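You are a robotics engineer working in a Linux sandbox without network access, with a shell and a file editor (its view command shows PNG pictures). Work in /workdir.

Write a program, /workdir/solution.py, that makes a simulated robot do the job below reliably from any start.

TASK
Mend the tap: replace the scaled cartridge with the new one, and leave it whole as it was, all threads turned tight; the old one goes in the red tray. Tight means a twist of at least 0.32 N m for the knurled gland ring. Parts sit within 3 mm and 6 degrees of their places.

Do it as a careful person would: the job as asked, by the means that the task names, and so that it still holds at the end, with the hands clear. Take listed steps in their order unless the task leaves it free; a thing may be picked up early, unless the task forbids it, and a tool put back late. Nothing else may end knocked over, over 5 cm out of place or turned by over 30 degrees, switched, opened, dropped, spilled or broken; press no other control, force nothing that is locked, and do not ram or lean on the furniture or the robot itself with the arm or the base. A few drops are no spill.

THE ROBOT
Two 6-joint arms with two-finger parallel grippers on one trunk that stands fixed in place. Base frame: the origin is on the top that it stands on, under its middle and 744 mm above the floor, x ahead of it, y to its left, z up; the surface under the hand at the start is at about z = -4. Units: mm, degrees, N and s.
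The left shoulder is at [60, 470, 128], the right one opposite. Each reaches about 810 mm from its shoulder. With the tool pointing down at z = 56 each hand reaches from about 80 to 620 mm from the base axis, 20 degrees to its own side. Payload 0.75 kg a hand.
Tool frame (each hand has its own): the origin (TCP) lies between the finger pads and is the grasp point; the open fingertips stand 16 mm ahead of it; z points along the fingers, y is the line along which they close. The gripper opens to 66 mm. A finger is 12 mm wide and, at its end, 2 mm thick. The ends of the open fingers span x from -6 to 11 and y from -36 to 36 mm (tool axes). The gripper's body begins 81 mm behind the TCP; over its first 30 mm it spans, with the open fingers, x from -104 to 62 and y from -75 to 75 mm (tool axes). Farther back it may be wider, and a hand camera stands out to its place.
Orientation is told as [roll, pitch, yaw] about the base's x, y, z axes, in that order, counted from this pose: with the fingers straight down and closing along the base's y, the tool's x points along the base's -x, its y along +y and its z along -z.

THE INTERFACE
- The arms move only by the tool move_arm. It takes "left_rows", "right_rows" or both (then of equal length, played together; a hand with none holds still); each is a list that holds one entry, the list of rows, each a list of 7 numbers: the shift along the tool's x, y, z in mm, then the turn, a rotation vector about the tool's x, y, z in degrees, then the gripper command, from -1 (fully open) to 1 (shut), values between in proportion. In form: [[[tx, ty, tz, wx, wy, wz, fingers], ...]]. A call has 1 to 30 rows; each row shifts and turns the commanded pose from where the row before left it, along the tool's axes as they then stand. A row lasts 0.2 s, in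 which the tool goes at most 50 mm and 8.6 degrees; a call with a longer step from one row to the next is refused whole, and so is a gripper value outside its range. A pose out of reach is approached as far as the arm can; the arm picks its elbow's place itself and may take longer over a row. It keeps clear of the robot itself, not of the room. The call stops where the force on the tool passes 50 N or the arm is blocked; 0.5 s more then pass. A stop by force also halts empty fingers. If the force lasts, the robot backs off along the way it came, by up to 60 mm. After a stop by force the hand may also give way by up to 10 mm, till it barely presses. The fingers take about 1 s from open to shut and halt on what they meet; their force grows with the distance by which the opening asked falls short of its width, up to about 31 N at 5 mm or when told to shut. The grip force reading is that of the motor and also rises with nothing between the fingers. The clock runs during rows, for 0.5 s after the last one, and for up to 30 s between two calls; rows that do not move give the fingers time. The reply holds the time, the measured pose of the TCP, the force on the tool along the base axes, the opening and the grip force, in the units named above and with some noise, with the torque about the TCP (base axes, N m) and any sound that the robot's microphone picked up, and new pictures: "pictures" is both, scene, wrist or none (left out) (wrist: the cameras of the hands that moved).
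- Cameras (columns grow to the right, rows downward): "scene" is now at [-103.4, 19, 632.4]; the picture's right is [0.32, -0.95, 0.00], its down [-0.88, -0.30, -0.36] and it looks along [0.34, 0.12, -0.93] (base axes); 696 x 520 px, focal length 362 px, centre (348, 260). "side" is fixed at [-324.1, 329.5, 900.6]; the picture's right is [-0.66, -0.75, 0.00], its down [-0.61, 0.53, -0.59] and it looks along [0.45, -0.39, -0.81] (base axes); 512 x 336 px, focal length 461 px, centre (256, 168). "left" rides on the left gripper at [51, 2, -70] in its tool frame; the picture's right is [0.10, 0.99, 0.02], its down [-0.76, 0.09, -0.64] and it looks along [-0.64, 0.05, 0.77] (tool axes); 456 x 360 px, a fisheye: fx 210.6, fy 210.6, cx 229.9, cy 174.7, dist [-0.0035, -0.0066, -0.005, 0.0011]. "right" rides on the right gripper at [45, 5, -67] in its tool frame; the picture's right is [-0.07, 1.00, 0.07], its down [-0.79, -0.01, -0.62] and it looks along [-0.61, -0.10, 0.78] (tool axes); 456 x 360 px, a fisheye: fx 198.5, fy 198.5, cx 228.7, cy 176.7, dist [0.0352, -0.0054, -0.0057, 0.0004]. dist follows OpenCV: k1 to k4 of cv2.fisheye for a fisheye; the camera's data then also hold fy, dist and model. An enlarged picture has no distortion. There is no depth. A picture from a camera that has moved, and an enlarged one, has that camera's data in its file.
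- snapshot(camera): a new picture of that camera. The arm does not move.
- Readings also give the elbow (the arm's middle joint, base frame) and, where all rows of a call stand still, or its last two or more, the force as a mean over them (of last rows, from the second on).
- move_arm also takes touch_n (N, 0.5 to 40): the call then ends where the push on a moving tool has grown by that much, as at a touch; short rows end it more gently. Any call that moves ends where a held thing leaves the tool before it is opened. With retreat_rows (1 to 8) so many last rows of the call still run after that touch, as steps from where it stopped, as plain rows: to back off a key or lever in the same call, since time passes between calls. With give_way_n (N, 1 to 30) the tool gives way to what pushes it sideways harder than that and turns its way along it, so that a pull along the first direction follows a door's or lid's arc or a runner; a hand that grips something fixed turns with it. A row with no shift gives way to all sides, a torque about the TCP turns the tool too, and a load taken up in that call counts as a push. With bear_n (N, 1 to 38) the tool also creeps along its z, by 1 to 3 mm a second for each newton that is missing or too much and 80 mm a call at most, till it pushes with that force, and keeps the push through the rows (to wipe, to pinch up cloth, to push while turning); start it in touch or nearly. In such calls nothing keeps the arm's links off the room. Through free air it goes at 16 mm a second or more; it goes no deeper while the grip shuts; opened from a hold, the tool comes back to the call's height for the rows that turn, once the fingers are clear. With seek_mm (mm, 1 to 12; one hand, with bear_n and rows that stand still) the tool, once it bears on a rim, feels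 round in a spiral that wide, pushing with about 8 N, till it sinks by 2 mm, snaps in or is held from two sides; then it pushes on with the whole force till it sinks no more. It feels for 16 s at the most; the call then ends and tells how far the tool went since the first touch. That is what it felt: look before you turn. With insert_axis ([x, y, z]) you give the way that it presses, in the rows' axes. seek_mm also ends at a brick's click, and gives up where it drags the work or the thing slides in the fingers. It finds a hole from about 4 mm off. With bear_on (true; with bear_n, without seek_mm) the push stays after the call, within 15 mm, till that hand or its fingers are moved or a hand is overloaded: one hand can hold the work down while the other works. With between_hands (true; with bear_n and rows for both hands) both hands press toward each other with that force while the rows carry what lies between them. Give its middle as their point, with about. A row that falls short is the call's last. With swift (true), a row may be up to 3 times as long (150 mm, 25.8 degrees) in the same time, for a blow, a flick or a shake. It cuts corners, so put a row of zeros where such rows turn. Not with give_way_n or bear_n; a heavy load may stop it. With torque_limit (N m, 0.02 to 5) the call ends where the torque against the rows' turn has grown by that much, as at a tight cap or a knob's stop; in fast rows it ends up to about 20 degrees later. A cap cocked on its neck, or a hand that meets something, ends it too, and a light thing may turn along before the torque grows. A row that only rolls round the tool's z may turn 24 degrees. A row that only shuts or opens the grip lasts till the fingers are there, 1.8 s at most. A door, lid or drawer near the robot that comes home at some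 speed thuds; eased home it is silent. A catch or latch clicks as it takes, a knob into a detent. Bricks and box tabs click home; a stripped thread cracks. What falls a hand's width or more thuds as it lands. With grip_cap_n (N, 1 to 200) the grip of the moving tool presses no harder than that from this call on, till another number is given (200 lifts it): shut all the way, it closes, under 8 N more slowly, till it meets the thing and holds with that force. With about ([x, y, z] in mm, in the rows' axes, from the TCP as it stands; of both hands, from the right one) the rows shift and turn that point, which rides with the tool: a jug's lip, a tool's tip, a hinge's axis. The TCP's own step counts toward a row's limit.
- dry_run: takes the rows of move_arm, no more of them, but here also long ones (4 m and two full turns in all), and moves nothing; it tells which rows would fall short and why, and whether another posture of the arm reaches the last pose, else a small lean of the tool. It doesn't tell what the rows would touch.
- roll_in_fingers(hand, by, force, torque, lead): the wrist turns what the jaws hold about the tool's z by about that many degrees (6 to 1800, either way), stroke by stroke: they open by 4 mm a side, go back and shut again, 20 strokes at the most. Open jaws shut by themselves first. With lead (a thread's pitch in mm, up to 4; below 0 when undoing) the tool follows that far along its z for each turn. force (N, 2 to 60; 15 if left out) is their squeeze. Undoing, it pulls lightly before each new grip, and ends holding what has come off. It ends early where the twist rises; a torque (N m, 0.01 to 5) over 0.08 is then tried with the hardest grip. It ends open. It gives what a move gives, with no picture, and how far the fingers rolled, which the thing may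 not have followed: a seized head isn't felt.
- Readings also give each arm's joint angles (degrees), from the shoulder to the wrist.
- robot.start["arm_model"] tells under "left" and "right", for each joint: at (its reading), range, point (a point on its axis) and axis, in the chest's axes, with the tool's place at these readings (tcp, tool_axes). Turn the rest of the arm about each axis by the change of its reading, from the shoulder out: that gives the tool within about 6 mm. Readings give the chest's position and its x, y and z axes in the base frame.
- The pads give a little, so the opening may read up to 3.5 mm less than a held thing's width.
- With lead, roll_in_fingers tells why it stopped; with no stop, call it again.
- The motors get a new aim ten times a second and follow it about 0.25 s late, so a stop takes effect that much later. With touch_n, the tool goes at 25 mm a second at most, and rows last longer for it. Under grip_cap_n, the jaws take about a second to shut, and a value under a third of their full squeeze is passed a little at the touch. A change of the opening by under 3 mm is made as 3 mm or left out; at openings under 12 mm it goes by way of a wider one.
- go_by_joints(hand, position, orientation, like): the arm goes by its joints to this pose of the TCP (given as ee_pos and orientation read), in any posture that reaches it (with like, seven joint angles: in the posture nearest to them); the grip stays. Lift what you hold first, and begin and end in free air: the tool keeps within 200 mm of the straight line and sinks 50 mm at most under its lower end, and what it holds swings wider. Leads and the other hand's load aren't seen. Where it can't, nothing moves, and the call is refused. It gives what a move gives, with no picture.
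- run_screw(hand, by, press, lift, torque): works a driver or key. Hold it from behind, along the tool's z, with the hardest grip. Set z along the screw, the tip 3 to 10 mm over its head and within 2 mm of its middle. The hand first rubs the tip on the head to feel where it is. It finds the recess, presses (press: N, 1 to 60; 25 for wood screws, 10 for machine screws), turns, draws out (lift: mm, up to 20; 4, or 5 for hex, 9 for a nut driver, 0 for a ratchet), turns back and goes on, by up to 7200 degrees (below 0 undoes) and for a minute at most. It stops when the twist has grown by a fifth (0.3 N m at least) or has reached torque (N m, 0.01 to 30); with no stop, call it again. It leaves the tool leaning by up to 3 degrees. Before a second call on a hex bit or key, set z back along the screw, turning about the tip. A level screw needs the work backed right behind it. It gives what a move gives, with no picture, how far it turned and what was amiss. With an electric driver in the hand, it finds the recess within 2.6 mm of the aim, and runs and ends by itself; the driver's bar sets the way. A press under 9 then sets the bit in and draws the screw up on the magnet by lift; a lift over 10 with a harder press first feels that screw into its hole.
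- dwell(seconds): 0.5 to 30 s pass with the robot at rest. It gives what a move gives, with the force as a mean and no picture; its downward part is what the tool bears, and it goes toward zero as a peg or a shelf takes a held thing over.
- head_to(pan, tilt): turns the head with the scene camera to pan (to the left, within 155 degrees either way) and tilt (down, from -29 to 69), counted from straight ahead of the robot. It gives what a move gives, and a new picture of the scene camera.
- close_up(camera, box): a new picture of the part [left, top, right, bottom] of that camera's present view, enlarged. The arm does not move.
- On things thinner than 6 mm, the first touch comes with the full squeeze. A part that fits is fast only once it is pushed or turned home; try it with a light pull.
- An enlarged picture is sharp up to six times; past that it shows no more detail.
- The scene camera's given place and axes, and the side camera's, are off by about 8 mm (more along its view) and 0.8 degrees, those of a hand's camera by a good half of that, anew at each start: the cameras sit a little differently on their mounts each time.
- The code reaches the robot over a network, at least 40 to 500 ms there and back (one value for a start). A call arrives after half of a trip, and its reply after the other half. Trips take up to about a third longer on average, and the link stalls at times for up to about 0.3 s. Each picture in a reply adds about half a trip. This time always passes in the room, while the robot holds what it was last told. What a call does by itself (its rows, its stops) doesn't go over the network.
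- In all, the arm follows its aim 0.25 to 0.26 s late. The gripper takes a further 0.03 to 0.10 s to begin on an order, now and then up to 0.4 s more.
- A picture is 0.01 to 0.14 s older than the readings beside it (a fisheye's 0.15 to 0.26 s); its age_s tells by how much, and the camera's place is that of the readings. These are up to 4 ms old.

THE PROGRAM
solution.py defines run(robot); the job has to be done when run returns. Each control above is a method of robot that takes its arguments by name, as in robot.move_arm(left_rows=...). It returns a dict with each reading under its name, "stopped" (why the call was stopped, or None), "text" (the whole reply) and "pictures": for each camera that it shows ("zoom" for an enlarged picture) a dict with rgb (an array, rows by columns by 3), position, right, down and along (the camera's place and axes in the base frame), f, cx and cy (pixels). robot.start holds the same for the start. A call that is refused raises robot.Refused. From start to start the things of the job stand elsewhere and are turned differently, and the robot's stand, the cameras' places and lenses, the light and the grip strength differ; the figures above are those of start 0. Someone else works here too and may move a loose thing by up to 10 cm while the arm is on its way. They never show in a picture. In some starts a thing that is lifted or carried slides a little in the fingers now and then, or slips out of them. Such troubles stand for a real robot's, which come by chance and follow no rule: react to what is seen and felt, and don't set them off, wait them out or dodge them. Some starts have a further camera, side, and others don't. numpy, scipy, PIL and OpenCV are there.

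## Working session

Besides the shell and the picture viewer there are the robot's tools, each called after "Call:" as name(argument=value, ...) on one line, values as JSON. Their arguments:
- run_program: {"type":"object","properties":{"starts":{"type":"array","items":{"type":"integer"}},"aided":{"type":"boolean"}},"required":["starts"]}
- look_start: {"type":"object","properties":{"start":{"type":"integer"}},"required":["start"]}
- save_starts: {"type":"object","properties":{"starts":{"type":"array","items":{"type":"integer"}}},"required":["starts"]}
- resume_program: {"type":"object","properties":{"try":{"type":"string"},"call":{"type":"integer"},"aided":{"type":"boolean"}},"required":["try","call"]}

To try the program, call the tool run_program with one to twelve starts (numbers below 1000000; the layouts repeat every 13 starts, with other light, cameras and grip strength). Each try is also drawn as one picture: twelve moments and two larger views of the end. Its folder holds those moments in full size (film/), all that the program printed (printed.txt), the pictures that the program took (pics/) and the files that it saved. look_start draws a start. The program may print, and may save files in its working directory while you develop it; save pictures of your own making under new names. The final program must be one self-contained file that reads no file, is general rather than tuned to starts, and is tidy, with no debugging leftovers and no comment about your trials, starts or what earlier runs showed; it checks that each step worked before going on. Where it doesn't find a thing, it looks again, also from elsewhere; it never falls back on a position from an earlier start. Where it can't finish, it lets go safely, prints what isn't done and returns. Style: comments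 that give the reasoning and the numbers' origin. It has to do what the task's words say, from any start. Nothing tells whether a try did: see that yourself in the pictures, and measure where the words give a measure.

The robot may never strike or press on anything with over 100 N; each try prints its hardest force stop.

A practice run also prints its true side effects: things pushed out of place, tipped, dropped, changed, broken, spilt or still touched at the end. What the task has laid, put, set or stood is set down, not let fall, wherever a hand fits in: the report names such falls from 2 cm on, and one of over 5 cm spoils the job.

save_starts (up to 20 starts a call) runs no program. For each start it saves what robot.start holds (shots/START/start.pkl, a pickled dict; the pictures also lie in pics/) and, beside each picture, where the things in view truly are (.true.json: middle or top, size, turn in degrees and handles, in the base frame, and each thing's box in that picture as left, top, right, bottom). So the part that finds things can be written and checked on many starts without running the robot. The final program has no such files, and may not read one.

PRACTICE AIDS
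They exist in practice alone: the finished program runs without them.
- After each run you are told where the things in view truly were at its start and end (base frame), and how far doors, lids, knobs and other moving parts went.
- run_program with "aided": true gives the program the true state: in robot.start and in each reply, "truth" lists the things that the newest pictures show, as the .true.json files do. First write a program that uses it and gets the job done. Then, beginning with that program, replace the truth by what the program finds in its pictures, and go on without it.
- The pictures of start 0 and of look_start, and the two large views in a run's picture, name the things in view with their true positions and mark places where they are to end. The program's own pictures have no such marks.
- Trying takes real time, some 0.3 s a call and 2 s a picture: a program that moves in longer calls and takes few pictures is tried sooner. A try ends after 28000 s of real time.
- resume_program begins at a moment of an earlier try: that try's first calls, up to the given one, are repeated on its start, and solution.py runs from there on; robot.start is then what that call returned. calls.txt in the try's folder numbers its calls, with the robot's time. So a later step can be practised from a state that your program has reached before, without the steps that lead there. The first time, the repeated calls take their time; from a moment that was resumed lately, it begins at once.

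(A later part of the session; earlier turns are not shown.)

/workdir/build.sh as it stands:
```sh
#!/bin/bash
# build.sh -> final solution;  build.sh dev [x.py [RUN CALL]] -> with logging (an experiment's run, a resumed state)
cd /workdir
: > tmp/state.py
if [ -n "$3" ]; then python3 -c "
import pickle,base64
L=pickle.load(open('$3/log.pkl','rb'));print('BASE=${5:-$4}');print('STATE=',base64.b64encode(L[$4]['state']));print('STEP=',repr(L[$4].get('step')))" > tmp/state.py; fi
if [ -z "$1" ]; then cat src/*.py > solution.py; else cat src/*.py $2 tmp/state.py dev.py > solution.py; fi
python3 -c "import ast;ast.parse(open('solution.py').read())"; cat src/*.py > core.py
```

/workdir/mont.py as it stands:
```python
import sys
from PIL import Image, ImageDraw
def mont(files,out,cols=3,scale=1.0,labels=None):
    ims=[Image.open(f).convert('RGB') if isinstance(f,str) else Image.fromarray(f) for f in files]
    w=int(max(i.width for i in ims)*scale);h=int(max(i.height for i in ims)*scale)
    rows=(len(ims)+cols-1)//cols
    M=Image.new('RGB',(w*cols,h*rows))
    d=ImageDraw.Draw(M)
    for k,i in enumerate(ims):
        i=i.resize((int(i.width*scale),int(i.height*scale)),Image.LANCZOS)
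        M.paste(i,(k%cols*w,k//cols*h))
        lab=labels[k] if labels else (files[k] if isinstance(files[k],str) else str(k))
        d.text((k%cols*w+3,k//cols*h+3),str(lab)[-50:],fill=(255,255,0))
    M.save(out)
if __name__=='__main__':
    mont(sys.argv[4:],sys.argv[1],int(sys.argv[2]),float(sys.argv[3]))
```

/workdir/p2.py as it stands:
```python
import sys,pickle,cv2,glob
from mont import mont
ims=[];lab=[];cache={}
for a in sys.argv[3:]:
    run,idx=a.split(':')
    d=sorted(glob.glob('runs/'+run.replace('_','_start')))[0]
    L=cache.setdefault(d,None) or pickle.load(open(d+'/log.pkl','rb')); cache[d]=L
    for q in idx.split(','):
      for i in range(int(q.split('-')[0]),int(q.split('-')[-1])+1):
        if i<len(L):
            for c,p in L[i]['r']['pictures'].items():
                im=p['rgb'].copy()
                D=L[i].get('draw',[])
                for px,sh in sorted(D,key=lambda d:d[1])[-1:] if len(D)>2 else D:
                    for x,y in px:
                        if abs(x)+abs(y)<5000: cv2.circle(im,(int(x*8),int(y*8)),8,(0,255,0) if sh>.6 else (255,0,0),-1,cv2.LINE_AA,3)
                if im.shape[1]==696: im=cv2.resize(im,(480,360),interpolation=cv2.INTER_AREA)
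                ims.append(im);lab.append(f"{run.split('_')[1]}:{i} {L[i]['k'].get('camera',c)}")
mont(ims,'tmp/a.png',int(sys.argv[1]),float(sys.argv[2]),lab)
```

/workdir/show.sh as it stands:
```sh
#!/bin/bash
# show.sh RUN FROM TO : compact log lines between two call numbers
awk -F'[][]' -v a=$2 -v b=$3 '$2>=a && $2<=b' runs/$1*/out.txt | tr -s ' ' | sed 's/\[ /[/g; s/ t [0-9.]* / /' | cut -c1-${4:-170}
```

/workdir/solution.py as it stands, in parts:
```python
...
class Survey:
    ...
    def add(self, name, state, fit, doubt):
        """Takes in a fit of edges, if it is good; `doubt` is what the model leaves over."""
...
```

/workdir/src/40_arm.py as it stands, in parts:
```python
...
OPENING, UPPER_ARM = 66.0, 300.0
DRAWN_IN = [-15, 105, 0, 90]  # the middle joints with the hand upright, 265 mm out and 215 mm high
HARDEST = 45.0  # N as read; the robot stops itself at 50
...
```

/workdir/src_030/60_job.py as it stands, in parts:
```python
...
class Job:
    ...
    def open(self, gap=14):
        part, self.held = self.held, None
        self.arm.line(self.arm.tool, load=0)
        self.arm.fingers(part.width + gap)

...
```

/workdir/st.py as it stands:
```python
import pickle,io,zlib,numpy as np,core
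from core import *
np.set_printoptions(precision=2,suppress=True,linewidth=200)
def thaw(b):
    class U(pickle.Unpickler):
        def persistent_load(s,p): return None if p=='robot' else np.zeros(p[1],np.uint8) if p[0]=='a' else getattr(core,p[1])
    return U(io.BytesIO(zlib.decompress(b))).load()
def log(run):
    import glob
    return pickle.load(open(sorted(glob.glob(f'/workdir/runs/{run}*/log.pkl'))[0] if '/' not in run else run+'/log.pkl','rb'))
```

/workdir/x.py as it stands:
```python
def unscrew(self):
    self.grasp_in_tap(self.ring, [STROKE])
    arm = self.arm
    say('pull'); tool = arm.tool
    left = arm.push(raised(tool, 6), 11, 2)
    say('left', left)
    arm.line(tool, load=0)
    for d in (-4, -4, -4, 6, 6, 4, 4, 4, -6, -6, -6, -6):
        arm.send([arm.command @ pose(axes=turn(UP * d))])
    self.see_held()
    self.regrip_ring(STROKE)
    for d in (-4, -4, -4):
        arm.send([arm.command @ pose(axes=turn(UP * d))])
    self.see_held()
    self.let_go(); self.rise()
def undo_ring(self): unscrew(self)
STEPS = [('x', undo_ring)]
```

```bash
cd /workdir && sed -i 's/265 mm out and 215 mm high/280 mm out and 230 mm high/' src/40_arm.py; ./show.sh 056_start204 299 360 200
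```

```text
[299] ===== screw_ring
[301] l [272. 391.1 337.3] [-0.1 -1.5 -20.1] F [8.9 -5.8 9.8] Tz 0.0 w 40.3 0.1
[303] SEE loose ring share 0.34 moved [-2.53 -1.15 -1.44] [-0.44 0.31] centre [-52.5 110.9 4.3] tilt 0.5 ([-55.0, 113.0, 3.0], 0)
[304] SEE loose ring share 0.32 moved [-0.24 -1.15 -1.55] [-0.48 0.32] centre [-52.5 111.1 3.7] tilt 0.6 ([-55.0, 113.0, 3.0], 0)
[305] SEE loose ring share 0.1 moved [-8.77 -11.18 0.29] [0.04 -0.05] centre [43.4 57.6 5.5] tilt 0.1 ([-55.0, 113.0, 3.0], 0)
[306] SEE loose ring share 0.11 moved [7.02 2.27 0.07] [0.03 0.17] centre [-94.7 223.7 5.3] tilt 0.2 ([-55.0, 113.0, 3.0], 0)
[307] SEE loose ring share 0.12 moved [-4.82 -3.42 0.12] [0.16 -0.12] centre [298.8 107.4 5.4] tilt 0.2 ([-55.0, 113.0, 3.0], 0)
[309] l [108.5 181. 258.8] [0. 10.2 -80. ] F [-2.7 12.8 -7.6] Tz 0.01 w 40.3 0.0
[311] SEE loose ring share 0.76 moved [-1.99 0.7 0.74] [-0.13 0.12] centre [-52. 112.7 6.5] tilt 0.2 ([-55.0, 113.0, 3.0], 0)
[313] l [108.6 180.6 258.7] [0. 10.1 -80. ] F [-2.4 10.2 -4.6] Tz 0.04 w 65.9 0.0
[315] l [-50.9 111.8 181.7] [-0.2 0.2 -137. ] F [0.3 -2.3 6.4] Tz 0.03 w 65.9 0.1
[316] l [-50.5 112.5 94.2] [0.1 0. -137.3] F [0. -2.8 6.6] Tz 0.07 w 65.9 0.1
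[317] SEE loose ring share 0.79 moved [-0.69 -0.59 -1.73] [-0.18 -0.22] centre [-51.8 113.6 4. ] tilt 0.3 ([-55.0, 113.0, 3.0], 0)
[318] l [-50.4 113.1 47.1] [0.1 -0.2 -137.4] F [0. -3.5 6.8] Tz -0.01 w 65.9 0.1
[319] SEE loose ring share 0.0 moved [1.21 4.77 -0. ] [0. -0.] centre [-49.5 109.3 5.7] tilt 0.0 ([-5.0, 85.0, 3.0], 0)
[319] TROUBLE the gland ring is not where it was ['screw_ring', 'bring', 'fetch', 'pick_up']
[319] TRUTH blue:[-18, 180, 7] y-125 t0 knurled:[-5, 85, 3] y6 t0 new:[93, 118, 93] y153 t0
[320] l [-50.9 113.4 177.5] [-0.2 0.2 -137.5] F [-0.8 0.3 -9.7] Tz -0.01 w 65.9 0.0
[320] ===== screw_ring
[322] l [272.1 392.1 336.1] [-0. -1.4 -19.6] F [4.3 -3.7 4.3] Tz 0.01 w 65.9 0.1
[324] SEE loose ring share 0.03 moved [11.09 -13.62 -0.01] [-0.03 -0.04] centre [-40.8 100. 5.7] tilt 0.1 ([-5.0, 85.0, 3.0], 0)
[325] SEE loose ring share 0.83 moved [-0.5 -0.6 1.43] [0.24 -0.11] centre [-2.2 83.4 6.7] tilt 0.3 ([-5.0, 85.0, 3.0], 0)
[335] l [272.1 392.2 336.1] [-0. -1.4 -19.6] F [3.8 -2.8 3.7] Tz 0.03 w 65.9 0.1
[347] l [49.9 245.9 335.4] [1.2 0.2 161.5] F [1. 6.3 -11.6] Tz -0.02 w 65.9 0.1
[348] l [-6.1 88.1 182. ] [-0.4 29.6 130.7] F [-0.9 -1. 6.4] Tz 0.23 w 65.9 0.0
[349] l [-5.9 86.3 92.4] [0. 29.8 130.7] F [-3.1 -2.6 6.3] Tz 0.2 w 65.9 0.0
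[350] SEE loose ring share 0.63 moved [-0.31 -3.26 -4.91] [-0.14 0.05] centre [0.5 85.3 0.3] tilt 0.1 ([-5.0, 85.0, 3.0], 0)
[351] l [-4. 89.4 44.3] [-0.1 29.7 130.9] F [-2.4 -3.4 7.7] Tz 0.25 w 65.9 0.1
[352] SEE loose ring share 0.49 moved [0.14 0.2 -4.03] [-0.12 -0.18] centre [0.3 85.2 1.2] tilt 0.2 ([-5.0, 85.0, 3.0], 0)
[353] l [-2.6 89.6 17.8] [0.1 30.1 131.3] F [-0.7 -3.2 6.8] Tz 0.26 w 65.9 0.0
[354] l [-3.1 88.2 13.5] [0. 30.2 130.8] F [0.4 0.9 4.4] Tz 0.09 w 65.9 0.2
[355] l [-3.5 88.9 12.9] [-0.1 30.1 130.7] F [-4. -7.2 1.6] Tz 0.08 w 65.9 0.1
[356] SEE loose ring share 0.65 moved [-0.37 0.26 -3.26] [0.08 -0.27] centre [0.3 84.7 2. ] tilt 0.3 ([-5.0, 85.0, 3.0], 0)
[357] l [-3.7 89.6 12.5] [0. 29.9 131. ] F [-4.4 -9.5 0.7] Tz 0.23 w 43.9 32.5
[358] l [-3.1 90.2 18.3] [-0.8 29.7 131. ] F [1.9 1.8 -11.7] Tz -0.24 w 43.9 32.1
[359] SEE held ring share 0.78 moved [-0.14 0.11 -3.16] [0. -0.] centre [1.1 85.5 7.8] tilt 0.7 ([-4.0, 85.0, 9.0], 1)
[360] l [-2.6 91. 178.9] [-1.6 29.3 130.7] F [0.8 -0.1 -11.3] Tz -0.15 w 43.9 32.7
```

```bash
cd /workdir && rm -f tmp/a.png; python3 p2.py 3 0.7 056_204:303-304 056_204:325-325; ./build.sh dev
```

```text
(no output)
```

View /workdir/tmp/a.png

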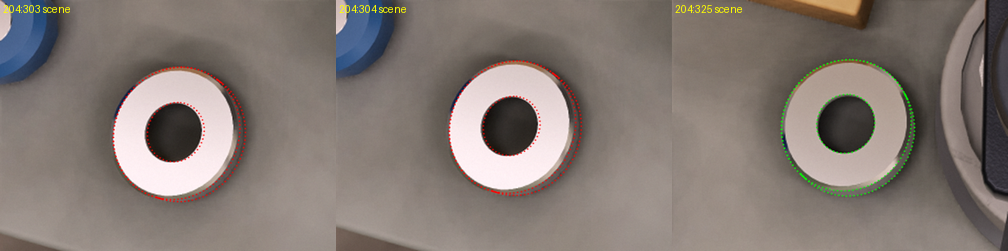

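```bash
cd /workdir && ./build.sh dev
```

```text
(no output)
```

Call:
run_program(starts=[217,211,212,213,214,215,216,218,219,220,222,230], aided=true)

```text
start 217: the program ran to its end; ended at 695 s after 476 calls; force stops 0; side effects: none; picture: runs/057_start217/film.png
truly, at the start (base frame, mm): new cartridge middle [63.0, -52.0, 26.0], turned -111.0 degrees; knurled gland ring middle [93.0, 119.0, 92.0], turned -154.0 degrees; blue tap knob middle [93.0, 119.0, 122.0], turned -105.0 degrees; red tray top [248.0, 371.0, -1.0], turned -137.0 degrees; red tray middle [248.0, 371.0, 11.0], turned -137.0 degrees
truly, at the end (base frame, mm): new cartridge middle [93.0, 118.0, 93.0], turned 153.0 degrees; knurled gland ring middle [93.0, 119.0, 90.0], turned -98.0 degrees; blue tap knob middle [93.0, 119.0, 122.0], turned -103.0 degrees; scaled cartridge middle [242.0, 371.0, 30.0], turned 77.0 degrees; red tray top [248.0, 371.0, -1.0], turned -137.0 degrees; red tray middle [248.0, 371.0, 11.0], turned -137.0 degrees; leaflet middle [283.0, -86.0, 122.0], turned -87.0 degrees
The tap is mended.

start 211: the program ran to its end; ended at 751 s after 499 calls; force stops 0; side effects: none; picture: runs/057_start211/film.png
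truly, at the start (base frame, mm): new cartridge middle [49.0, -226.0, 31.0], turned -108.0 degrees; knurled gland ring middle [119.0, -40.0, 99.0], turned -63.0 degrees; blue tap knob middle [119.0, -40.0, 130.0], turned -97.0 degrees; red tray top [80.0, 187.0, 4.0], turned -81.0 degrees; leaflet middle [324.0, -73.0, 126.0], turned -104.0 degrees; red tray middle [80.0, 187.0, 15.0], turned -81.0 degrees
truly, at the end (base frame, mm): new cartridge middle [118.0, -40.0, 101.0], turned -115.0 degrees; knurled gland ring middle [119.0, -40.0, 98.0], turned -147.0 degrees; blue tap knob middle [119.0, -40.0, 130.0], turned -97.0 degrees; scaled cartridge middle [81.0, 185.0, 35.0], turned -100.0 degrees; red tray top [80.0, 187.0, 4.0], turned -81.0 degrees; leaflet middle [324.0, -73.0, 126.0], turned -104.0 degrees; red tray middle [80.0, 187.0, 15.0], turned -81.0 degrees
The tap is mended.

start 212: the program ran to its end; ended at 712 s after 457 calls; force stops 0; side effects: none; picture: runs/057_start212/film.png
truly, at the start (base frame, mm): new cartridge middle [5.0, -339.0, 23.0], turned -99.0 degrees; knurled gland ring middle [114.0, -108.0, 90.0], turned -91.0 degrees; blue tap knob middle [114.0, -108.0, 122.0], turned -91.0 degrees; red tray top [110.0, 204.0, -5.0], turned -86.0 degrees; leaflet middle [342.0, -169.0, 121.0], turned -84.0 degrees
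truly, at the end (base frame, mm): new cartridge middle [114.0, -108.0, 93.0], turned -130.0 degrees; knurled gland ring middle [114.0, -108.0, 90.0], turned -119.0 degrees; blue tap knob middle [114.0, -108.0, 122.0], turned -90.0 degrees; scaled cartridge middle [108.0, 204.0, 27.0], turned 65.0 degrees; red tray top [110.0, 204.0, -5.0], turned -86.0 degrees; leaflet middle [342.0, -169.0, 121.0], turned -84.0 degrees; red tray middle [110.0, 204.0, 6.0], turned -86.0 degrees
The tap is mended.

start 213: the program ran to its end; ended at 833 s after 525 calls; force stops 0; side effects: none; picture: runs/057_start213/film.png
truly, at the start (base frame, mm): new cartridge middle [36.0, -243.0, 24.0], turned -102.0 degrees; knurled gland ring middle [121.0, -21.0, 90.0], turned -5.0 degrees; blue tap knob middle [121.0, -21.0, 122.0], turned -99.0 degrees; red tray top [176.0, 265.0, -4.0], turned -109.0 degrees; leaflet middle [328.0, -225.0, 120.0], turned -85.0 degrees; red tray middle [176.0, 265.0, 7.0], turned -109.0 degrees
truly, at the end (base frame, mm): new cartridge middle [121.0, -20.0, 93.0], turned -116.0 degrees; knurled gland ring middle [121.0, -21.0, 90.0], turned -149.0 degrees; blue tap knob middle [121.0, -21.0, 122.0], turned -104.0 degrees; scaled cartridge middle [174.0, 261.0, 28.0], turned 78.0 degrees; red tray top [177.0, 263.0, -4.0], turned -109.0 degrees; leaflet middle [328.0, -225.0, 120.0], turned -85.0 degrees; red tray middle [177.0, 263.0, 7.0], turned -109.0 degrees
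181 bin_old Trouble: stopped in row 4 (right hand): the held thing left the tool; the commanded pose is now the measured one
The tap is mended.

start 214: the program ran to its end; ended at 724 s after 638 calls; force stops 0; side effects: none; picture: runs/057_start214/film.png
truly, at the start (base frame, mm): new cartridge middle [140.0, -357.0, 21.0], turned -61.0 degrees; knurled gland ring middle [116.0, -125.0, 87.0], turned -90.0 degrees; blue tap knob middle [116.0, -125.0, 118.0], turned -90.0 degrees; red tray top [92.0, 191.0, -5.0], turned -84.0 degrees; leaflet middle [369.0, -219.0, 133.0], turned -107.0 degrees
truly, at the end (base frame, mm): new cartridge middle [116.0, -126.0, 89.0], turned -56.0 degrees; knurled gland ring middle [116.0, -125.0, 87.0], turned 98.0 degrees; blue tap knob middle [116.0, -125.0, 118.0], turned -89.0 degrees; scaled cartridge middle [91.0, 189.0, 26.0], turned 84.0 degrees; red tray top [92.0, 191.0, -5.0], turned -84.0 degrees; leaflet middle [369.0, -219.0, 133.0], turned -107.0 degrees; red tray middle [92.0, 191.0, 6.0], turned -84.0 degrees
477 screw_ring Trouble: stopped in row 10 (right hand): the held thing left the tool; the commanded pose is now the measured one
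The tap is mended.

start 215: the program ran to its end; ended at 750 s after 483 calls; force stops 0; side effects: none; picture: runs/057_start215/film.png
truly, at the start (base frame, mm): new cartridge middle [145.0, -345.0, 28.0], turned -105.0 degrees; knurled gland ring middle [130.0, -104.0, 96.0], turned -88.0 degrees; blue tap knob middle [130.0, -104.0, 129.0], turned -88.0 degrees; scaled cartridge middle [130.0, -104.0, 99.0], turned -88.0 degrees; red tray top [188.0, 110.0, -1.0], turned -100.0 degrees; leaflet middle [363.0, -194.0, 123.0], turned -70.0 degrees
truly, at the end (base frame, mm): new cartridge middle [130.0, -104.0, 99.0], turned -103.0 degrees; knurled gland ring middle [130.0, -104.0, 96.0], turned -50.0 degrees; blue tap knob middle [130.0, -104.0, 129.0], turned -88.0 degrees; scaled cartridge middle [186.0, 108.0, 32.0], turned 45.0 degrees; red tray top [188.0, 110.0, -1.0], turned -100.0 degrees; leaflet middle [363.0, -194.0, 123.0], turned -70.0 degrees; red tray middle [188.0, 110.0, 10.0], turned -100.0 degrees
The tap is mended.

start 216: the program ran to its end; ended at 812 s after 483 calls; force stops 0; side effects: none; picture: runs/057_start216/film.png
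truly, at the start (base frame, mm): new cartridge middle [141.0, -292.0, 24.0], turned -99.0 degrees; knurled gland ring middle [119.0, -126.0, 89.0], turned 15.0 degrees; blue tap knob middle [119.0, -126.0, 119.0], turned -90.0 degrees; red tray top [80.0, 201.0, -3.0], turned -50.0 degrees; leaflet middle [379.0, -126.0, 123.0], turned -105.0 degrees
truly, at the end (base frame, mm): new cartridge middle [119.0, -126.0, 91.0], turned -96.0 degrees; knurled gland ring middle [119.0, -126.0, 88.0], turned -9.0 degrees; blue tap knob middle [119.0, -126.0, 119.0], turned -89.0 degrees; scaled cartridge middle [78.0, 201.0, 28.0], turned 60.0 degrees; red tray top [80.0, 201.0, -3.0], turned -50.0 degrees; leaflet middle [379.0, -126.0, 123.0], turned -105.0 degrees; red tray middle [80.0, 201.0, 9.0], turned -50.0 degrees
The tap is mended.

start 218: the program ran to its end; ended at 761 s after 514 calls; force stops 0; side effects: none; picture: runs/057_start218/film.png
truly, at the start (base frame, mm): new cartridge middle [98.0, -253.0, 26.0], turned -66.0 degrees; knurled gland ring middle [139.0, -104.0, 92.0], turned -123.0 degrees; blue tap knob middle [139.0, -104.0, 122.0], turned -86.0 degrees; red tray top [125.0, 226.0, -1.0], turned -115.0 degrees; red tray middle [125.0, 226.0, 11.0], turned -115.0 degrees
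truly, at the end (base frame, mm): new cartridge middle [140.0, -104.0, 93.0], turned -68.0 degrees; knurled gland ring middle [139.0, -104.0, 91.0], turned 80.0 degrees; blue tap knob middle [139.0, -104.0, 122.0], turned -84.0 degrees; scaled cartridge middle [122.0, 222.0, 30.0], turned 79.0 degrees; red tray top [125.0, 226.0, -1.0], turned -115.0 degrees; red tray middle [125.0, 226.0, 11.0], turned -115.0 degrees; leaflet middle [437.0, -69.0, 131.0], turned -69.0 degrees
444 push_knob Trouble: the knob is not where it was
The tap is mended.

start 219: the program ran to its end; ended at 776 s after 494 calls; force stops 0; side effects: none; picture: runs/057_start219/film.png
truly, at the start (base frame, mm): new cartridge middle [177.0, -262.0, 30.0], turned -100.0 degrees; knurled gland ring middle [139.0, -121.0, 100.0], turned -27.0 degrees; blue tap knob middle [139.0, -121.0, 131.0], turned -88.0 degrees; red tray top [58.0, 172.0, 2.0], turned -86.0 degrees; leaflet middle [359.0, -267.0, 131.0], turned -89.0 degrees
truly, at the end (base frame, mm): new cartridge middle [139.0, -121.0, 101.0], turned 155.0 degrees; knurled gland ring middle [139.0, -121.0, 98.0], turned 11.0 degrees; blue tap knob middle [139.0, -121.0, 131.0], turned -82.0 degrees; scaled cartridge middle [52.0, 168.0, 34.0], turned 64.0 degrees; red tray top [58.0, 172.0, 2.0], turned -86.0 degrees; leaflet middle [359.0, -267.0, 131.0], turned -89.0 degrees
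The tap is mended.

start 220: the program ran to its end; ended at 670 s after 465 calls; force stops 0; side effects: none; picture: runs/057_start220/film.png
truly, at the start (base frame, mm): new cartridge middle [127.0, -345.0, 32.0], turned -115.0 degrees; knurled gland ring middle [128.0, -122.0, 100.0], turned -2.0 degrees; blue tap knob middle [128.0, -122.0, 132.0], turned -93.0 degrees; red tray top [128.0, 156.0, 3.0], turned -61.0 degrees; leaflet middle [401.0, -256.0, 136.0], turned -109.0 degrees
truly, at the end (base frame, mm): new cartridge middle [128.0, -122.0, 102.0], turned -97.0 degrees; knurled gland ring middle [128.0, -122.0, 99.0], turned -94.0 degrees; blue tap knob middle [128.0, -122.0, 132.0], turned -92.0 degrees; scaled cartridge middle [126.0, 156.0, 36.0], turned 74.0 degrees; red tray top [128.0, 156.0, 3.0], turned -61.0 degrees; leaflet middle [401.0, -256.0, 136.0], turned -109.0 degrees; red tray middle [128.0, 156.0, 14.0], turned -61.0 degrees
234 bin_old Trouble: the place for the old cartridge has changed
The tap is mended.

start 222: the program ran to its end; ended at 751 s after 777 calls; force stops 0; side effects: none; picture: runs/057_start222/film.png
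truly, at the start (base frame, mm): new cartridge middle [67.0, -342.0, 23.0], turned -125.0 degrees; knurled gland ring middle [107.0, -121.0, 89.0], turned -99.0 degrees; blue tap knob middle [107.0, -121.0, 121.0], turned -99.0 degrees; red tray top [142.0, 188.0, -4.0], turned -80.0 degrees; leaflet middle [336.0, -167.0, 132.0], turned -92.0 degrees
truly, at the end (base frame, mm): new cartridge middle [107.0, -121.0, 92.0], turned -128.0 degrees; knurled gland ring middle [107.0, -121.0, 89.0], turned 17.0 degrees; blue tap knob middle [107.0, -121.0, 121.0], turned -97.0 degrees; scaled cartridge middle [138.0, 187.0, 27.0], turned 51.0 degrees; red tray top [142.0, 188.0, -4.0], turned -80.0 degrees; leaflet middle [336.0, -167.0, 132.0], turned -92.0 degrees; red tray middle [142.0, 188.0, 7.0], turned -80.0 degrees
717 push_knob Trouble: the knob is not where it was
The tap is mended.

start 230: the program ran to its end; ended at 641 s after 452 calls; force stops 0; side effects: none; picture: runs/057_start230/film.png
truly, at the start (base frame, mm): new cartridge middle [63.0, -52.0, 26.0], turned -111.0 degrees; knurled gland ring middle [93.0, 119.0, 92.0], turned -154.0 degrees; blue tap knob middle [93.0, 119.0, 122.0], turned -105.0 degrees; red tray top [248.0, 371.0, -1.0], turned -137.0 degrees; red tray middle [248.0, 371.0, 11.0], turned -137.0 degrees
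truly, at the end (base frame, mm): new cartridge middle [93.0, 118.0, 93.0], turned 152.0 degrees; knurled gland ring middle [93.0, 119.0, 90.0], turned -87.0 degrees; blue tap knob middle [93.0, 119.0, 122.0], turned -104.0 degrees; scaled cartridge middle [242.0, 370.0, 30.0], turned 71.0 degrees; red tray top [248.0, 370.0, -1.0], turned -137.0 degrees; red tray middle [248.0, 370.0, 11.0], turned -137.0 degrees; leaflet middle [283.0, -86.0, 122.0], turned -87.0 degrees
The tap is mended.
```

```bash
cd /workdir && rm -rf src_057; cp -r src src_057; python3 - <<'E'
from st import *
import glob
m=[]
for d in glob.glob('runs/05[67]*'):
    L=log(d)
    m.append(max(len(list(e['k'].values())[0][0]) for e in L if e['n']=='dry_run'))
print(m)
E
./build.sh; awk 'length>120{print FILENAME":"FNR": "length}' src/*.py; python3 -m pyflakes solution.py 2>&1 | head; python3 - <<'E'
import ast,re,collections
s=open('/workdir/solution.py').read(); t=ast.parse(s)
names=set()
for n in ast.walk(t):
    if isinstance(n,(ast.FunctionDef,ast.ClassDef)): names.add(n.name)
    if isinstance(n,ast.Name) and isinstance(n.ctx,ast.Store): names.add(n.id)
    if isinstance(n,ast.Attribute) and isinstance(n.ctx,ast.Store): names.add(n.attr)
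    if isinstance(n,ast.arg): names.add(n.arg)
loads=collections.Counter([n.id for n in ast.walk(t) if isinstance(n,ast.Name) and isinstance(n.ctx,ast.Load)]+[n.attr for n in ast.walk(t) if isinstance(n,ast.Attribute) and isinstance(n.ctx,ast.Load)])
print([n for n in names if not loads[n]])
for f in ast.walk(t):
    if isinstance(f,ast.FunctionDef):
        l={n.id for n in ast.walk(f) if isinstance(n,ast.Name) and isinstance(n.ctx,ast.Load)}
        st={n.id for n in ast.walk(f) if isinstance(n,ast.Name) and isinstance(n.ctx,ast.Store)}|{a.arg for a in f.args.args}
        if st-l-{'_','self'}: print(f.name,st-l)
print([f.name for f in ast.walk(t) if isinstance(f,ast.FunctionDef) and not ast.get_docstring(f) and f.end_lineno-f.lineno>4])
E
grep -n "fingers(" solution.py | grep -v "def \|sight_"; for d in runs/057*; do grep cpu $d/out.txt; done
```

```text
[12, 11, 12, 14, 11, 12, 11, 15, 12, 11, 12, 12, 12]
src/40_arm.py:231: 124
src/60_hands.py:132: 124
python3.13: No module named pyflakes
['squeeze', 'run', '_', '__init__']
['pose', 'sample', 'succeeds', 'run', '__init__', 'edges_from', '__init__', '__init__', 'note', '__init__', 'adopt', 'misses', 'go_over', 'close_on', 'look_round', 'take_off', 'regrip_ring', 'bin_old', 'screw_ring', 'edges']
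1192:        self.arm.fingers(0)
1202:        self.arm.fingers(max(part.width, self.arm.width) + gap)
1208:        arm.fingers(OPENING)
1213:            arm.fingers(part.width + 8)
1255:        arm.fingers(part.width + PLAY)
1261:            arm.fingers(part.width + 8)  # then they are no wider than its flange
1496:        self.arm.fingers(self.new.width + PLAY)
1537:            arm.fingers(8)
[499] cpu 14.03
[457] cpu 16.53
[525] cpu 17.64
[638] cpu 13.09
[483] cpu 12.95
[483] cpu 11.82
[476] cpu 12.45
[514] cpu 12.16
[494] cpu 13.88
[465] cpu 12.49
[777] cpu 17.76
[452] cpu 13.95
```

```bash
cd /workdir && python3 - <<'E'
import glob,re
for d in sorted(glob.glob('runs/05[357]*')):
    t=open(d+'/out.txt').read()
    if '===== push_knob' not in t: continue
    seg=t[t.rindex('===== screw_ring'):t.index('===== push_knob')]
    tz=[float(x) for x in re.findall(r'Tz (\S+)',seg)]
    heard=set(re.findall(r'heard[^\n]{0,40}',t))
    print(d[5:],tz[-9:-3],heard)
E
```

```text
053_start178 [0.08, 0.04, -0.11, 0.34, 0.46, 0.58] {'heard: pop', 'heard: snap'}
053_start189 [-0.06, 0.12, 0.04, 0.17, 0.38, 0.62] {'heard: pop', 'heard: snap'}
053_start190 [0.04, 0.39, 0.26, 0.51, 0.4, 0.63] {'heard: pop', 'heard: snap'}
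053_start192 [-0.06, 0.01, -0.01, 0.07, -0.02, 0.66] {'heard: pop', 'heard: snap'}
053_start193 [0.0, 0.07, 0.02, 0.01, 0.06, 0.75] {'heard: pop', 'heard: snap'}
053_start194 [0.46, 0.35, 0.26, 0.27, 0.44, 0.64] {'heard: pop', 'heard: snap'}
053_start195 [0.0, -0.02, 0.03, 0.15, 0.34, 0.65] {'heard: pop', 'heard: snap'}
053_start196 [0.51, 0.41, 0.4, 0.18, 0.53, 0.64] {'heard: pop', 'heard: snap'}
053_start197 [-0.08, 0.08, 0.0, -0.03, -0.03, 0.75] {'heard: pop', 'heard: snap'}
053_start198 [0.0, 0.11, 0.11, 0.04, 0.32, 0.57] {'heard: pop', 'heard: snap'}
053_start199 [-0.72, -0.61, -0.02, -0.01, -0.11, 0.61] {'heard: pop', 'heard: snap'}
055_start200 [0.06, 0.02, 0.04, 0.16, 0.44, 1.08] {'heard: pop', 'heard: snap'}
055_start201 [0.01, -0.1, 0.06, 0.1, 0.28, 0.62] {'heard: pop', 'heard: snap'}
055_start202 [0.02, 0.02, 0.09, 0.01, 0.36, 0.62] {'heard: pop', 'heard: snap'}
055_start203 [0.26, 0.4, 0.46, 0.52, 0.49, 0.73] {'heard: pop', 'heard: snap'}
055_start205 [0.04, 0.0, -0.04, 0.27, 0.5, 0.66] {'heard: pop', 'heard: snap'}
055_start206 [0.0, -0.04, -0.02, 0.1, 0.31, 0.96] {'heard: pop', 'heard: snap'}
055_start207 [0.02, -0.02, 0.05, 0.06, 0.0, 0.71] {'heard: pop', 'heard: snap'}
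055_start208 [0.0, 0.05, 0.4, 0.31, 0.46, 0.56] {'heard: pop', 'heard: snap'}
055_start209 [-0.06, 0.05, 0.04, 0.27, 0.51, 0.63] {'heard: pop', 'heard: snap'}
055_start210 [0.03, 0.05, 0.1, 0.07, 0.01, 0.59] {'heard: pop', 'heard: snap'}
057_start211 [0.02, 0.0, 0.01, 0.32, 0.29, 0.58] {'heard: pop', 'heard: snap'}
057_start212 [-0.13, -0.03, -0.04, 0.1, 0.17, 0.86] {'heard: pop', 'heard: snap'}
057_start213 [-0.35, -0.04, 0.0, -0.05, 0.49, 0.61] {'heard: pop', 'heard: snap'}
057_start214 [-0.62, -0.06, -0.01, 0.07, 0.01, 0.8] {'heard: pop', 'heard: snap'}
057_start215 [-0.02, 0.0, 0.02, 0.04, -0.07, 0.7] {'heard: pop', 'heard: snap'}
057_start216 [0.0, 0.01, 0.38, 0.33, 0.44, 0.55] {'heard: pop', 'heard: snap'}
057_start217 [-0.01, -0.07, -0.05, -0.08, 0.37, 0.96] {'heard: pop', 'heard: snap'}
057_start218 [0.1, 0.01, 0.08, 0.29, 0.5, 0.58] {'heard: pop', 'heard: snap'}
057_start219 [0.0, 0.01, 0.37, 0.47, 0.46, 0.55] {'heard: pop', 'heard: snap'}
057_start220 [-0.02, -0.05, -0.04, 0.11, 0.06, 0.65] {'heard: pop', 'heard: snap'}
057_start222 [-0.04, 0.07, 0.07, 0.07, -0.02, 0.71] {'heard: pop', 'heard: snap'}
057_start230 [-0.03, -0.03, 0.1, 0.1, 0.24, 0.63] {'heard: pop', 'heard: snap'}
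```

```bash
cd /workdir && for r in 057_start216 057_start219 055_start208 053_start196 053_start199; do n=$(grep "===== push_knob" runs/$r/out.txt | head -1 | tr -d '[' | cut -d']' -f1); echo $r; ./show.sh $r $((n-22)) $((n-1)) 150 | grep -v TRUTH; done
```

```text
057_start216
[400] r [116. -128.6 102.7] [0.1 -0.2 -129.2] F [1.3 3.9 0. ] Tz 0.02 w 43.8 33.0
[401] r [117.5 -128.1 102.2] [-0. -0. -60.2] F [2.1 -0.2 -1.9] Tz 0.16 w 43.6 32.3
[402] r [117.3 -128.2 102.2] [-0. -0.1 -69.9] F [1.1 -0.4 -2.8] Tz 0.19 w 43.6 32.8
[403] SEE held ring share 0.73 moved [0.08 0.15 -0.83] [0.03 -0.32] centre [117.1 -127.1 92.8] tilt 0.5 ([119.0, -126.0, 89.0], 0)
[404] r [117.3 -128.2 102.2] [-0. -0. -70.2] F [-0.6 -7.9 -2.2] Tz -0.07 w 43.6 32.7
[405] r [117.2 -128.1 102.5] [-0. -0.1 -69.8] F [-1. -9.3 -4.4] Tz 0.02 w 58.6 0.1
[406] r [116.7 -127.9 102.8] [0. -0.1 -131.5] F [0.2 -1.5 1.9] Tz -0.08 w 58.6 0.0
[407] r [116.8 -127.9 102.8] [-0. -0.1 -130.5] F [-0.8 -4.4 0.8] Tz 0.0 w 44.0 32.4
[408] r [117.4 -127.7 102.1] [-0. 0.1 -30.6] F [-1. 1.8 0.5] Tz -0.36 w 44.2 33.3 stopped in row 28 (right hand): the torque grew by the amount asked;
[409] SEE held ring share 0.63 moved [-0.71 0.15 -0.09] [0. -0.] centre [116.9 -127.2 92. ] tilt 0.1 ([119.0, -126.0, 88.0], 0)
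[410] r [117.4 -127.7 102. ] [-0.1 0.1 -30.2] F [3.4 12.8 -4.3] Tz -0.16 w 44.0 33.0
[411] r [117. -127.5 102.8] [0.1 -0. -29.6] F [2.7 11.9 -1.5] Tz -0.08 w 58.0 0.0
[412] r [117.3 -128.3 103.7] [0.1 0.2 -130.8] F [-0.3 4.5 -5. ] Tz 0.05 w 58.0 0.1
[413] r [117. -127.8 102.6] [-0.2 0.5 -128. ] F [1.3 7.7 2.4] Tz 0.0 w 58.0 0.1
[414] r [117. -127.8 102.5] [-0.1 0.5 -127.8] F [1.9 0.6 -0.5] Tz 0.01 w 43.8 32.7
[415] r [117. -127.8 102.6] [-0.2 0.5 -129.2] F [1.3 -1.7 -0.1] Tz 0.38 w 43.8 32.6
[416] r [117. -127.8 102.5] [-0.2 0.5 -132. ] F [2.5 6.6 2. ] Tz 0.33 w 43.8 32.4
[417] r [117.2 -127.5 102.6] [-0.3 0.5 -134.7] F [2.2 6.1 2.1] Tz 0.44 w 43.8 32.6
[418] r [117.3 -127.4 102.6] [-0.2 0.6 -137.1] F [2.9 3.1 0. ] Tz 0.55 w 43.6 32.3
[419] SEE held ring share 0.65 moved [-0.55 0.19 0.43] [0. -0.] centre [117.7 -127.3 92.6] tilt 0.6 ([119.0, -126.0, 88.0], 0)
[420] r [117.4 -127.3 102.5] [-0.2 0.7 -137.4] F [4.1 15.3 -3.8] Tz -0.33 w 43.6 32.8
[421] r [117.4 -127.3 104.6] [-0.4 1. -136.3] F [3.2 14.4 -1.2] Tz -0.08 w 58.8 0.0
057_start219
[411] r [140.7 -124.1 111.1] [0.4 0.4 -71.2] F [-0.7 -0.9 -1.7] Tz 0.02 w 60.9 0.0
[412] r [141.2 -124.2 111.1] [-0. 0.6 -132.6] F [-0.7 -1.3 -3. ] Tz 0.04 w 60.9 0.0
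[413] r [142.2 -124.9 109.2] [-0.2 -0. -133.5] F [-3.5 -12.6 -2.9] Tz 0.06 w 60.9 0.1
[414] r [141.3 -124.2 109. ] [-0.3 -0.2 -133.8] F [-4.2 -12.9 -0.1] Tz -0.03 w 45.9 32.4
[415] r [140. -123.2 107.8] [-0.4 0.3 -46.5] F [-1.2 0.7 0.1] Tz -0.13 w 45.9 32.4 stopped in row 30 (right hand): the torque grew by the amount asked
[416] SEE held ring share 0.61 moved [4.09 0.05 -2.66] [0. 0.] centre [142.5 -125.8 96.8] tilt 0.5 ([139.0, -121.0, 98.0], 0)
[417] r [140.1 -123.2 107.8] [-0.4 0.3 -46.2] F [3.6 10.9 -1.4] Tz -0.06 w 45.6 32.9
[418] r [139.6 -123.1 107.8] [-0.5 0.4 -46.1] F [-1.2 -1.4 -0.9] Tz 0.02 w 60.9 0.0
[419] r [139.5 -124. 108.6] [-0. -0.4 -132.6] F [1.2 2.1 -5.6] Tz -0.06 w 60.9 0.0
[420] r [141.3 -125.3 110.1] [-0. 0.3 -132.5] F [1.5 12.9 -0.7] Tz -0.02 w 60.9 0.1
[421] r [141.5 -125.1 110.1] [-0.2 0.2 -132.7] F [-1.5 -3.4 -1.4] Tz 0.05 w 60.9 0.1
[422] r [142.3 -124.8 109.9] [-0. 0.4 -133.2] F [-0.6 -8.9 -3.8] Tz 0.0 w 60.9 0.0
[423] r [142. -124.8 109.9] [-0.1 0.3 -132.8] F [-2.4 -9.1 -0.6] Tz 0.03 w 60.9 0.0
[424] r [142.1 -124.4 109.7] [-0. 0.2 -133.2] F [-1.6 -11.9 -1.4] Tz 0.0 w 60.9 0.0
[425] r [141. -124.4 110. ] [-0.1 0.1 -133.1] F [-1.7 -12. 0. ] Tz 0.01 w 46.2 32.9
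[426] r [140.9 -124.4 110. ] [-0. 0.1 -134.8] F [-2.8 -10.6 -0.1] Tz 0.37 w 46.2 33.0
[427] r [141.4 -123.9 110. ] [-0.1 0.3 -137.2] F [-1.4 -9.5 0.5] Tz 0.47 w 46.2 32.6
[428] r [141.4 -123.9 110. ] [-0.1 0.3 -140.1] F [-0.1 -6.5 0.2] Tz 0.46 w 46.6 33.0
[429] r [141.8 -123.5 109.8] [-0. 0.4 -142.8] F [-1.8 -5.1 -0.5] Tz 0.55 w 46.6 33.0
[430] SEE held ring share 0.7 moved [1.15 0.06 0.85] [0. -0.] centre [141.5 -123.8 99.5] tilt 0.4 ([139.0, -121.0, 98.0], 0)
[431] r [142.1 -123.4 109.8] [-0. 0.5 -143.3] F [2.4 6.1 0. ] Tz -0.22 w 46.6 32.9
[432] r [141.9 -123.3 109.8] [-0.1 0.4 -143.2] F [-1.1 -0.8 -0.7] Tz 0.01 w 60.5 0.0
055_start208
[402] r [114.9 -55. 109.5] [-0. -0.3 -126.6] F [0. -4.7 0.2] Tz -0.01 w 46.0 32.3
[403] r [114.9 -55.2 108.9] [-0.3 -0.1 -65.4] F [-0.5 -0.9 0.1] Tz 0.1 w 46.0 32.5
[404] SEE held ring share 0.71 moved [-0.37 0.11 -0.77] [0. -0.] centre [115. -55.2 99.8] tilt 0.4 ([111.0, -55.0, 97.0], 0)
[405] r [115. -55.1 108.9] [-0.3 -0.1 -65.6] F [0.8 7.1 3.9] Tz -0.05 w 46.0 32.7
[406] r [114.9 -55.1 108.9] [-0.3 -0.1 -65.6] F [-0.3 -4.6 -1.4] Tz 0.03 w 60.8 0.1
[407] r [114.8 -55. 108.6] [-0.3 -0.5 -127.1] F [0.1 5.7 2.5] Tz 0.02 w 60.8 0.1
[408] r [115.4 -55.1 108.6] [-0.1 -0.4 -126.6] F [1.2 7.3 4.7] Tz -0.02 w 46.0 32.8
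[409] r [114.6 -55.2 108.1] [-0.2 0.4 1.9] F [-1.8 -4.8 -0.5] Tz -0.32 w 46.0 31.9 stopped in row 26 (right hand): the torque grew by the amount asked
[410] SEE held ring share 0.6 moved [-0.74 -0.07 -0.41] [0. -0.] centre [114.4 -55.3 98.9] tilt 0.5 ([111.0, -55.0, 96.0], 0)
[411] r [114.6 -55.2 108.1] [-0.2 0.5 2.7] F [1.2 7.5 -0.7] Tz -0.13 w 46.0 32.6
[412] r [114.5 -55.2 108.1] [-0.2 0.6 2.7] F [-0.9 -4.6 -1.9] Tz 0.01 w 60.8 0.1
[413] r [114.4 -53.1 108. ] [-0.5 -0.1 -126.7] F [-0.1 -0.5 -5.6] Tz -0.06 w 60.8 0.0
[414] r [113.8 -53.7 109.6] [-0.6 0.2 -126.2] F [2.8 18.1 0.5] Tz -0.05 w 60.8 0.0
[415] r [114.5 -55.9 108. ] [-0.1 0.1 -126.2] F [1.8 11.9 3.4] Tz 0.0 w 60.8 0.1
[416] r [114.7 -55.9 108. ] [0.1 0.2 -126.6] F [0.1 2.2 0.1] Tz 0.05 w 46.4 32.8
[417] r [114.7 -55.9 108. ] [0.1 0.2 -127.7] F [2.8 4.5 -0.3] Tz 0.4 w 46.4 32.9
[418] r [114.7 -55.9 108. ] [0.1 0.2 -131.1] F [1.5 8.4 1.8] Tz 0.31 w 46.4 32.2
[419] r [114.5 -56.1 108. ] [0.1 0.2 -133.2] F [0.7 2.2 0.2] Tz 0.46 w 46.0 32.1
[420] r [114.6 -55.9 107.9] [0. 0.3 -135.9] F [1.7 13.4 6.8] Tz 0.56 w 46.0 31.1
[421] SEE held ring share 0.7 moved [-0.79 0.01 0.34] [-0. -0.] centre [115.4 -55.1 99.1] tilt 0.3 ([111.0, -55.0, 96.0], 0)
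[422] r [114.6 -55.9 107.9] [0. 0.3 -136.1] F [0.4 9.3 1.5] Tz -0.38 w 46.0 30.9
[423] r [114.6 -55.9 107.9] [0. 0.2 -136.1] F [-1.4 -4.5 -2.2] Tz 0.01 w 60.8 0.1
053_start196
[595] r [108.9 -122.1 99. ] [0.1 0.2 -128.3] F [0.5 1.5 -1.9] Tz 0.02 w 59.3 0.1
[596] r [109.2 -122.3 99. ] [0.1 0.2 -128. ] F [-1.2 0.5 -0.1] Tz -0.01 w 44.9 32.5
[597] r [109.4 -122.6 98.7] [-0.3 -0. 104.9] F [0.8 0.5 2.1] Tz -0.02 w 44.5 30.9 stopped in row 16 (right hand): the torque grew by the amount asked;
[598] SEE held ring share 0.65 moved [0.66 -0.03 0.43] [0. -0.] centre [109.3 -122.2 89.2] tilt 0.3 ([107.0, -121.0, 89.0], 0)
[599] r [109.4 -122.6 98.7] [-0.3 -0. 105.1] F [3.6 5.1 -0.7] Tz 0.04 w 44.5 31.0
[600] r [109.3 -122.6 98.7] [-0.3 -0. 105.1] F [0.4 1.1 -0.5] Tz -0.01 w 59.3 0.0
[601] r [108.2 -121.4 99.4] [-0.1 0.5 -128.5] F [1.1 7.7 -3.3] Tz 0.01 w 59.3 0.0
[602] r [108.1 -121.3 99.4] [-0.2 0.5 -128.1] F [-1.8 -3.3 -2.2] Tz 0.02 w 59.3 0.1
[603] r [109.3 -121.9 99.7] [-0.1 0.3 -127.5] F [-2. -8.3 -3.6] Tz 0.03 w 59.3 0.2
[604] r [109.5 -122.3 99.7] [-0.1 0.2 -127.5] F [-2.2 -2.1 0.2] Tz 0.0 w 45.2 32.7
[605] r [109.4 -122.3 99.7] [-0.1 0.2 -130.1] F [-0.6 -12.4 -1.4] Tz 0.06 w 45.2 33.1
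[606] r [109.5 -122.3 99.7] [-0.1 0.2 -132.7] F [-2. -13.9 -3.4] Tz 0.16 w 45.2 33.0
[607] r [109.5 -122.3 99.7] [-0.1 0.1 -134.9] F [0.3 0.7 1.2] Tz 0.41 w 45.2 32.7
[608] r [109.5 -122.3 99.7] [-0.1 0.1 -137.5] F [-0.3 -9. 0.7] Tz 0.51 w 45.2 33.0
[609] r [109.5 -122.2 99.7] [-0.2 0.1 -140.7] F [-0.9 -8.8 0.5] Tz 0.41 w 45.2 32.6
[610] r [109.5 -122.2 99.7] [-0.2 0.2 -143.9] F [-0.5 -9. -0.4] Tz 0.4 w 44.9 32.2
[611] r [109.7 -122.2 99.7] [-0.1 0.2 -147.5] F [-0.7 -8.6 0.1] Tz 0.18 w 44.5 30.5
[612] r [109.3 -122.4 99.7] [-0. 0.1 -149.8] F [-0.6 -6.3 -0.9] Tz 0.53 w 44.5 31.0
[613] r [109.2 -122.3 99.7] [-0.1 0.1 -152. ] F [1.1 -3.9 -0.3] Tz 0.64 w 44.5 30.8
[614] SEE held ring share 0.72 moved [-0.16 -0.05 -0.11] [0. -0.] centre [109.4 -122.1 89.1] tilt 0.1 ([107.0, -121.0, 89.0], 0)
[615] r [109.3 -122.3 99.7] [-0.1 0.1 -152.4] F [0.2 2.1 -1.5] Tz -0.17 w 44.5 30.2
[616] r [108.3 -122.2 100. ] [-0.2 0. -152.2] F [0.1 2.8 -3.5] Tz 0.0 w 59.7 0.0
053_start199
[366] r [114.8 -110.2 98.4] [-0.2 0.1 -73.3] F [-0.6 1.5 0.1] Tz 0.01 w 45.4 31.6
[367] r [114.4 -110.1 98.4] [-0.2 0.2 -73.3] F [0.6 2.5 0.9] Tz 0.05 w 60.5 0.2
[368] r [114.2 -110.6 98.4] [-0.1 -0.2 -134.2] F [-0.8 -1.9 -0.9] Tz 0.02 w 60.5 0.1
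[369] r [114.7 -109.9 99. ] [-0.1 -0.1 -128.9] F [-2.2 -10.4 -4.2] Tz -0.11 w 60.5 0.1
[370] r [116.2 -109.7 98.9] [0.1 0.2 -128.7] F [0.5 -1.2 -0.1] Tz -0.01 w 45.8 31.8
[371] r [114.5 -109.4 97.9] [-0.1 0.2 -62.8] F [-0.7 0.7 -0.2] Tz 0.08 w 45.8 31.8
[372] r [114.8 -109.3 97.9] [-0.2 0.1 -72.8] F [-0.1 -2.4 0. ] Tz 0.02 w 45.8 31.6
[373] SEE held ring share 0.7 moved [0.34 -0.09 -0.14] [0. -0.] centre [115.1 -110.5 88.4] tilt 0.2 ([114.0, -108.0, 91.0], 0)
[374] r [114.8 -109.3 97.9] [-0.2 0.2 -73. ] F [1.1 2.7 0.3] Tz 0.03 w 45.8 31.8
[375] r [115.6 -108.8 97.7] [-0.2 0.4 -73.2] F [1.5 1.6 -0.8] Tz 0.06 w 60.6 0.0
[376] r [114.9 -109.5 97.5] [-0.3 -0.2 -134.4] F [0.9 -0.2 -1.3] Tz 0.03 w 60.6 0.0
[377] r [116.5 -109.9 97.5] [-0. -0. -133.9] F [1.6 2.6 0. ] Tz -0.05 w 46.1 31.8
[378] r [114.4 -110.3 96.8] [-0.4 0.4 -36.1] F [-1.2 -1.5 -0.1] Tz -0.72 w 46.1 31.4 stopped in row 28 (right hand): the torque grew by the amount ask
[379] SEE held ring share 0.69 moved [-0.21 0.08 -0.39] [0. -0.] centre [114.9 -110.6 87.3] tilt 0.5 ([114.0, -108.0, 90.0], 0)
[380] r [114.4 -110.3 96.8] [-0.4 0.4 -35.5] F [-1.3 -4.2 -12.1] Tz -0.61 w 46.1 31.9
[381] r [114.3 -110.2 96.9] [-0.3 0.4 -33.1] F [0.5 -2. -8.5] Tz -0.02 w 61.0 0.0
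[382] r [114.8 -110.3 96.9] [-0.2 -0.4 -134.4] F [0.4 1.9 -5.6] Tz -0.01 w 61.0 0.0
[383] r [115.1 -111. 97.2] [-0.1 -0.4 -134.2] F [0.6 2.1 -1.1] Tz -0.11 w 45.4 32.1
[384] r [115.1 -111. 97.2] [-0.1 -0.5 -134.2] F [1.1 -5.5 -3.3] Tz 0.61 w 45.4 32.0
[385] SEE held ring share 0.74 moved [0.71 0.03 -0.08] [-0. 0.] centre [115.2 -110.9 87.3] tilt 0.5 ([114.0, -108.0, 90.0], 0)
[386] r [115.1 -111. 97.2] [-0.1 -0.4 -133.4] F [-1.1 3.6 -2.8] Tz -0.58 w 45.4 32.1
[387] r [115.4 -111.3 97.9] [-0.1 -0.7 -131.4] F [1. 3.6 -2.9] Tz -0.07 w 60.5 0.0
```

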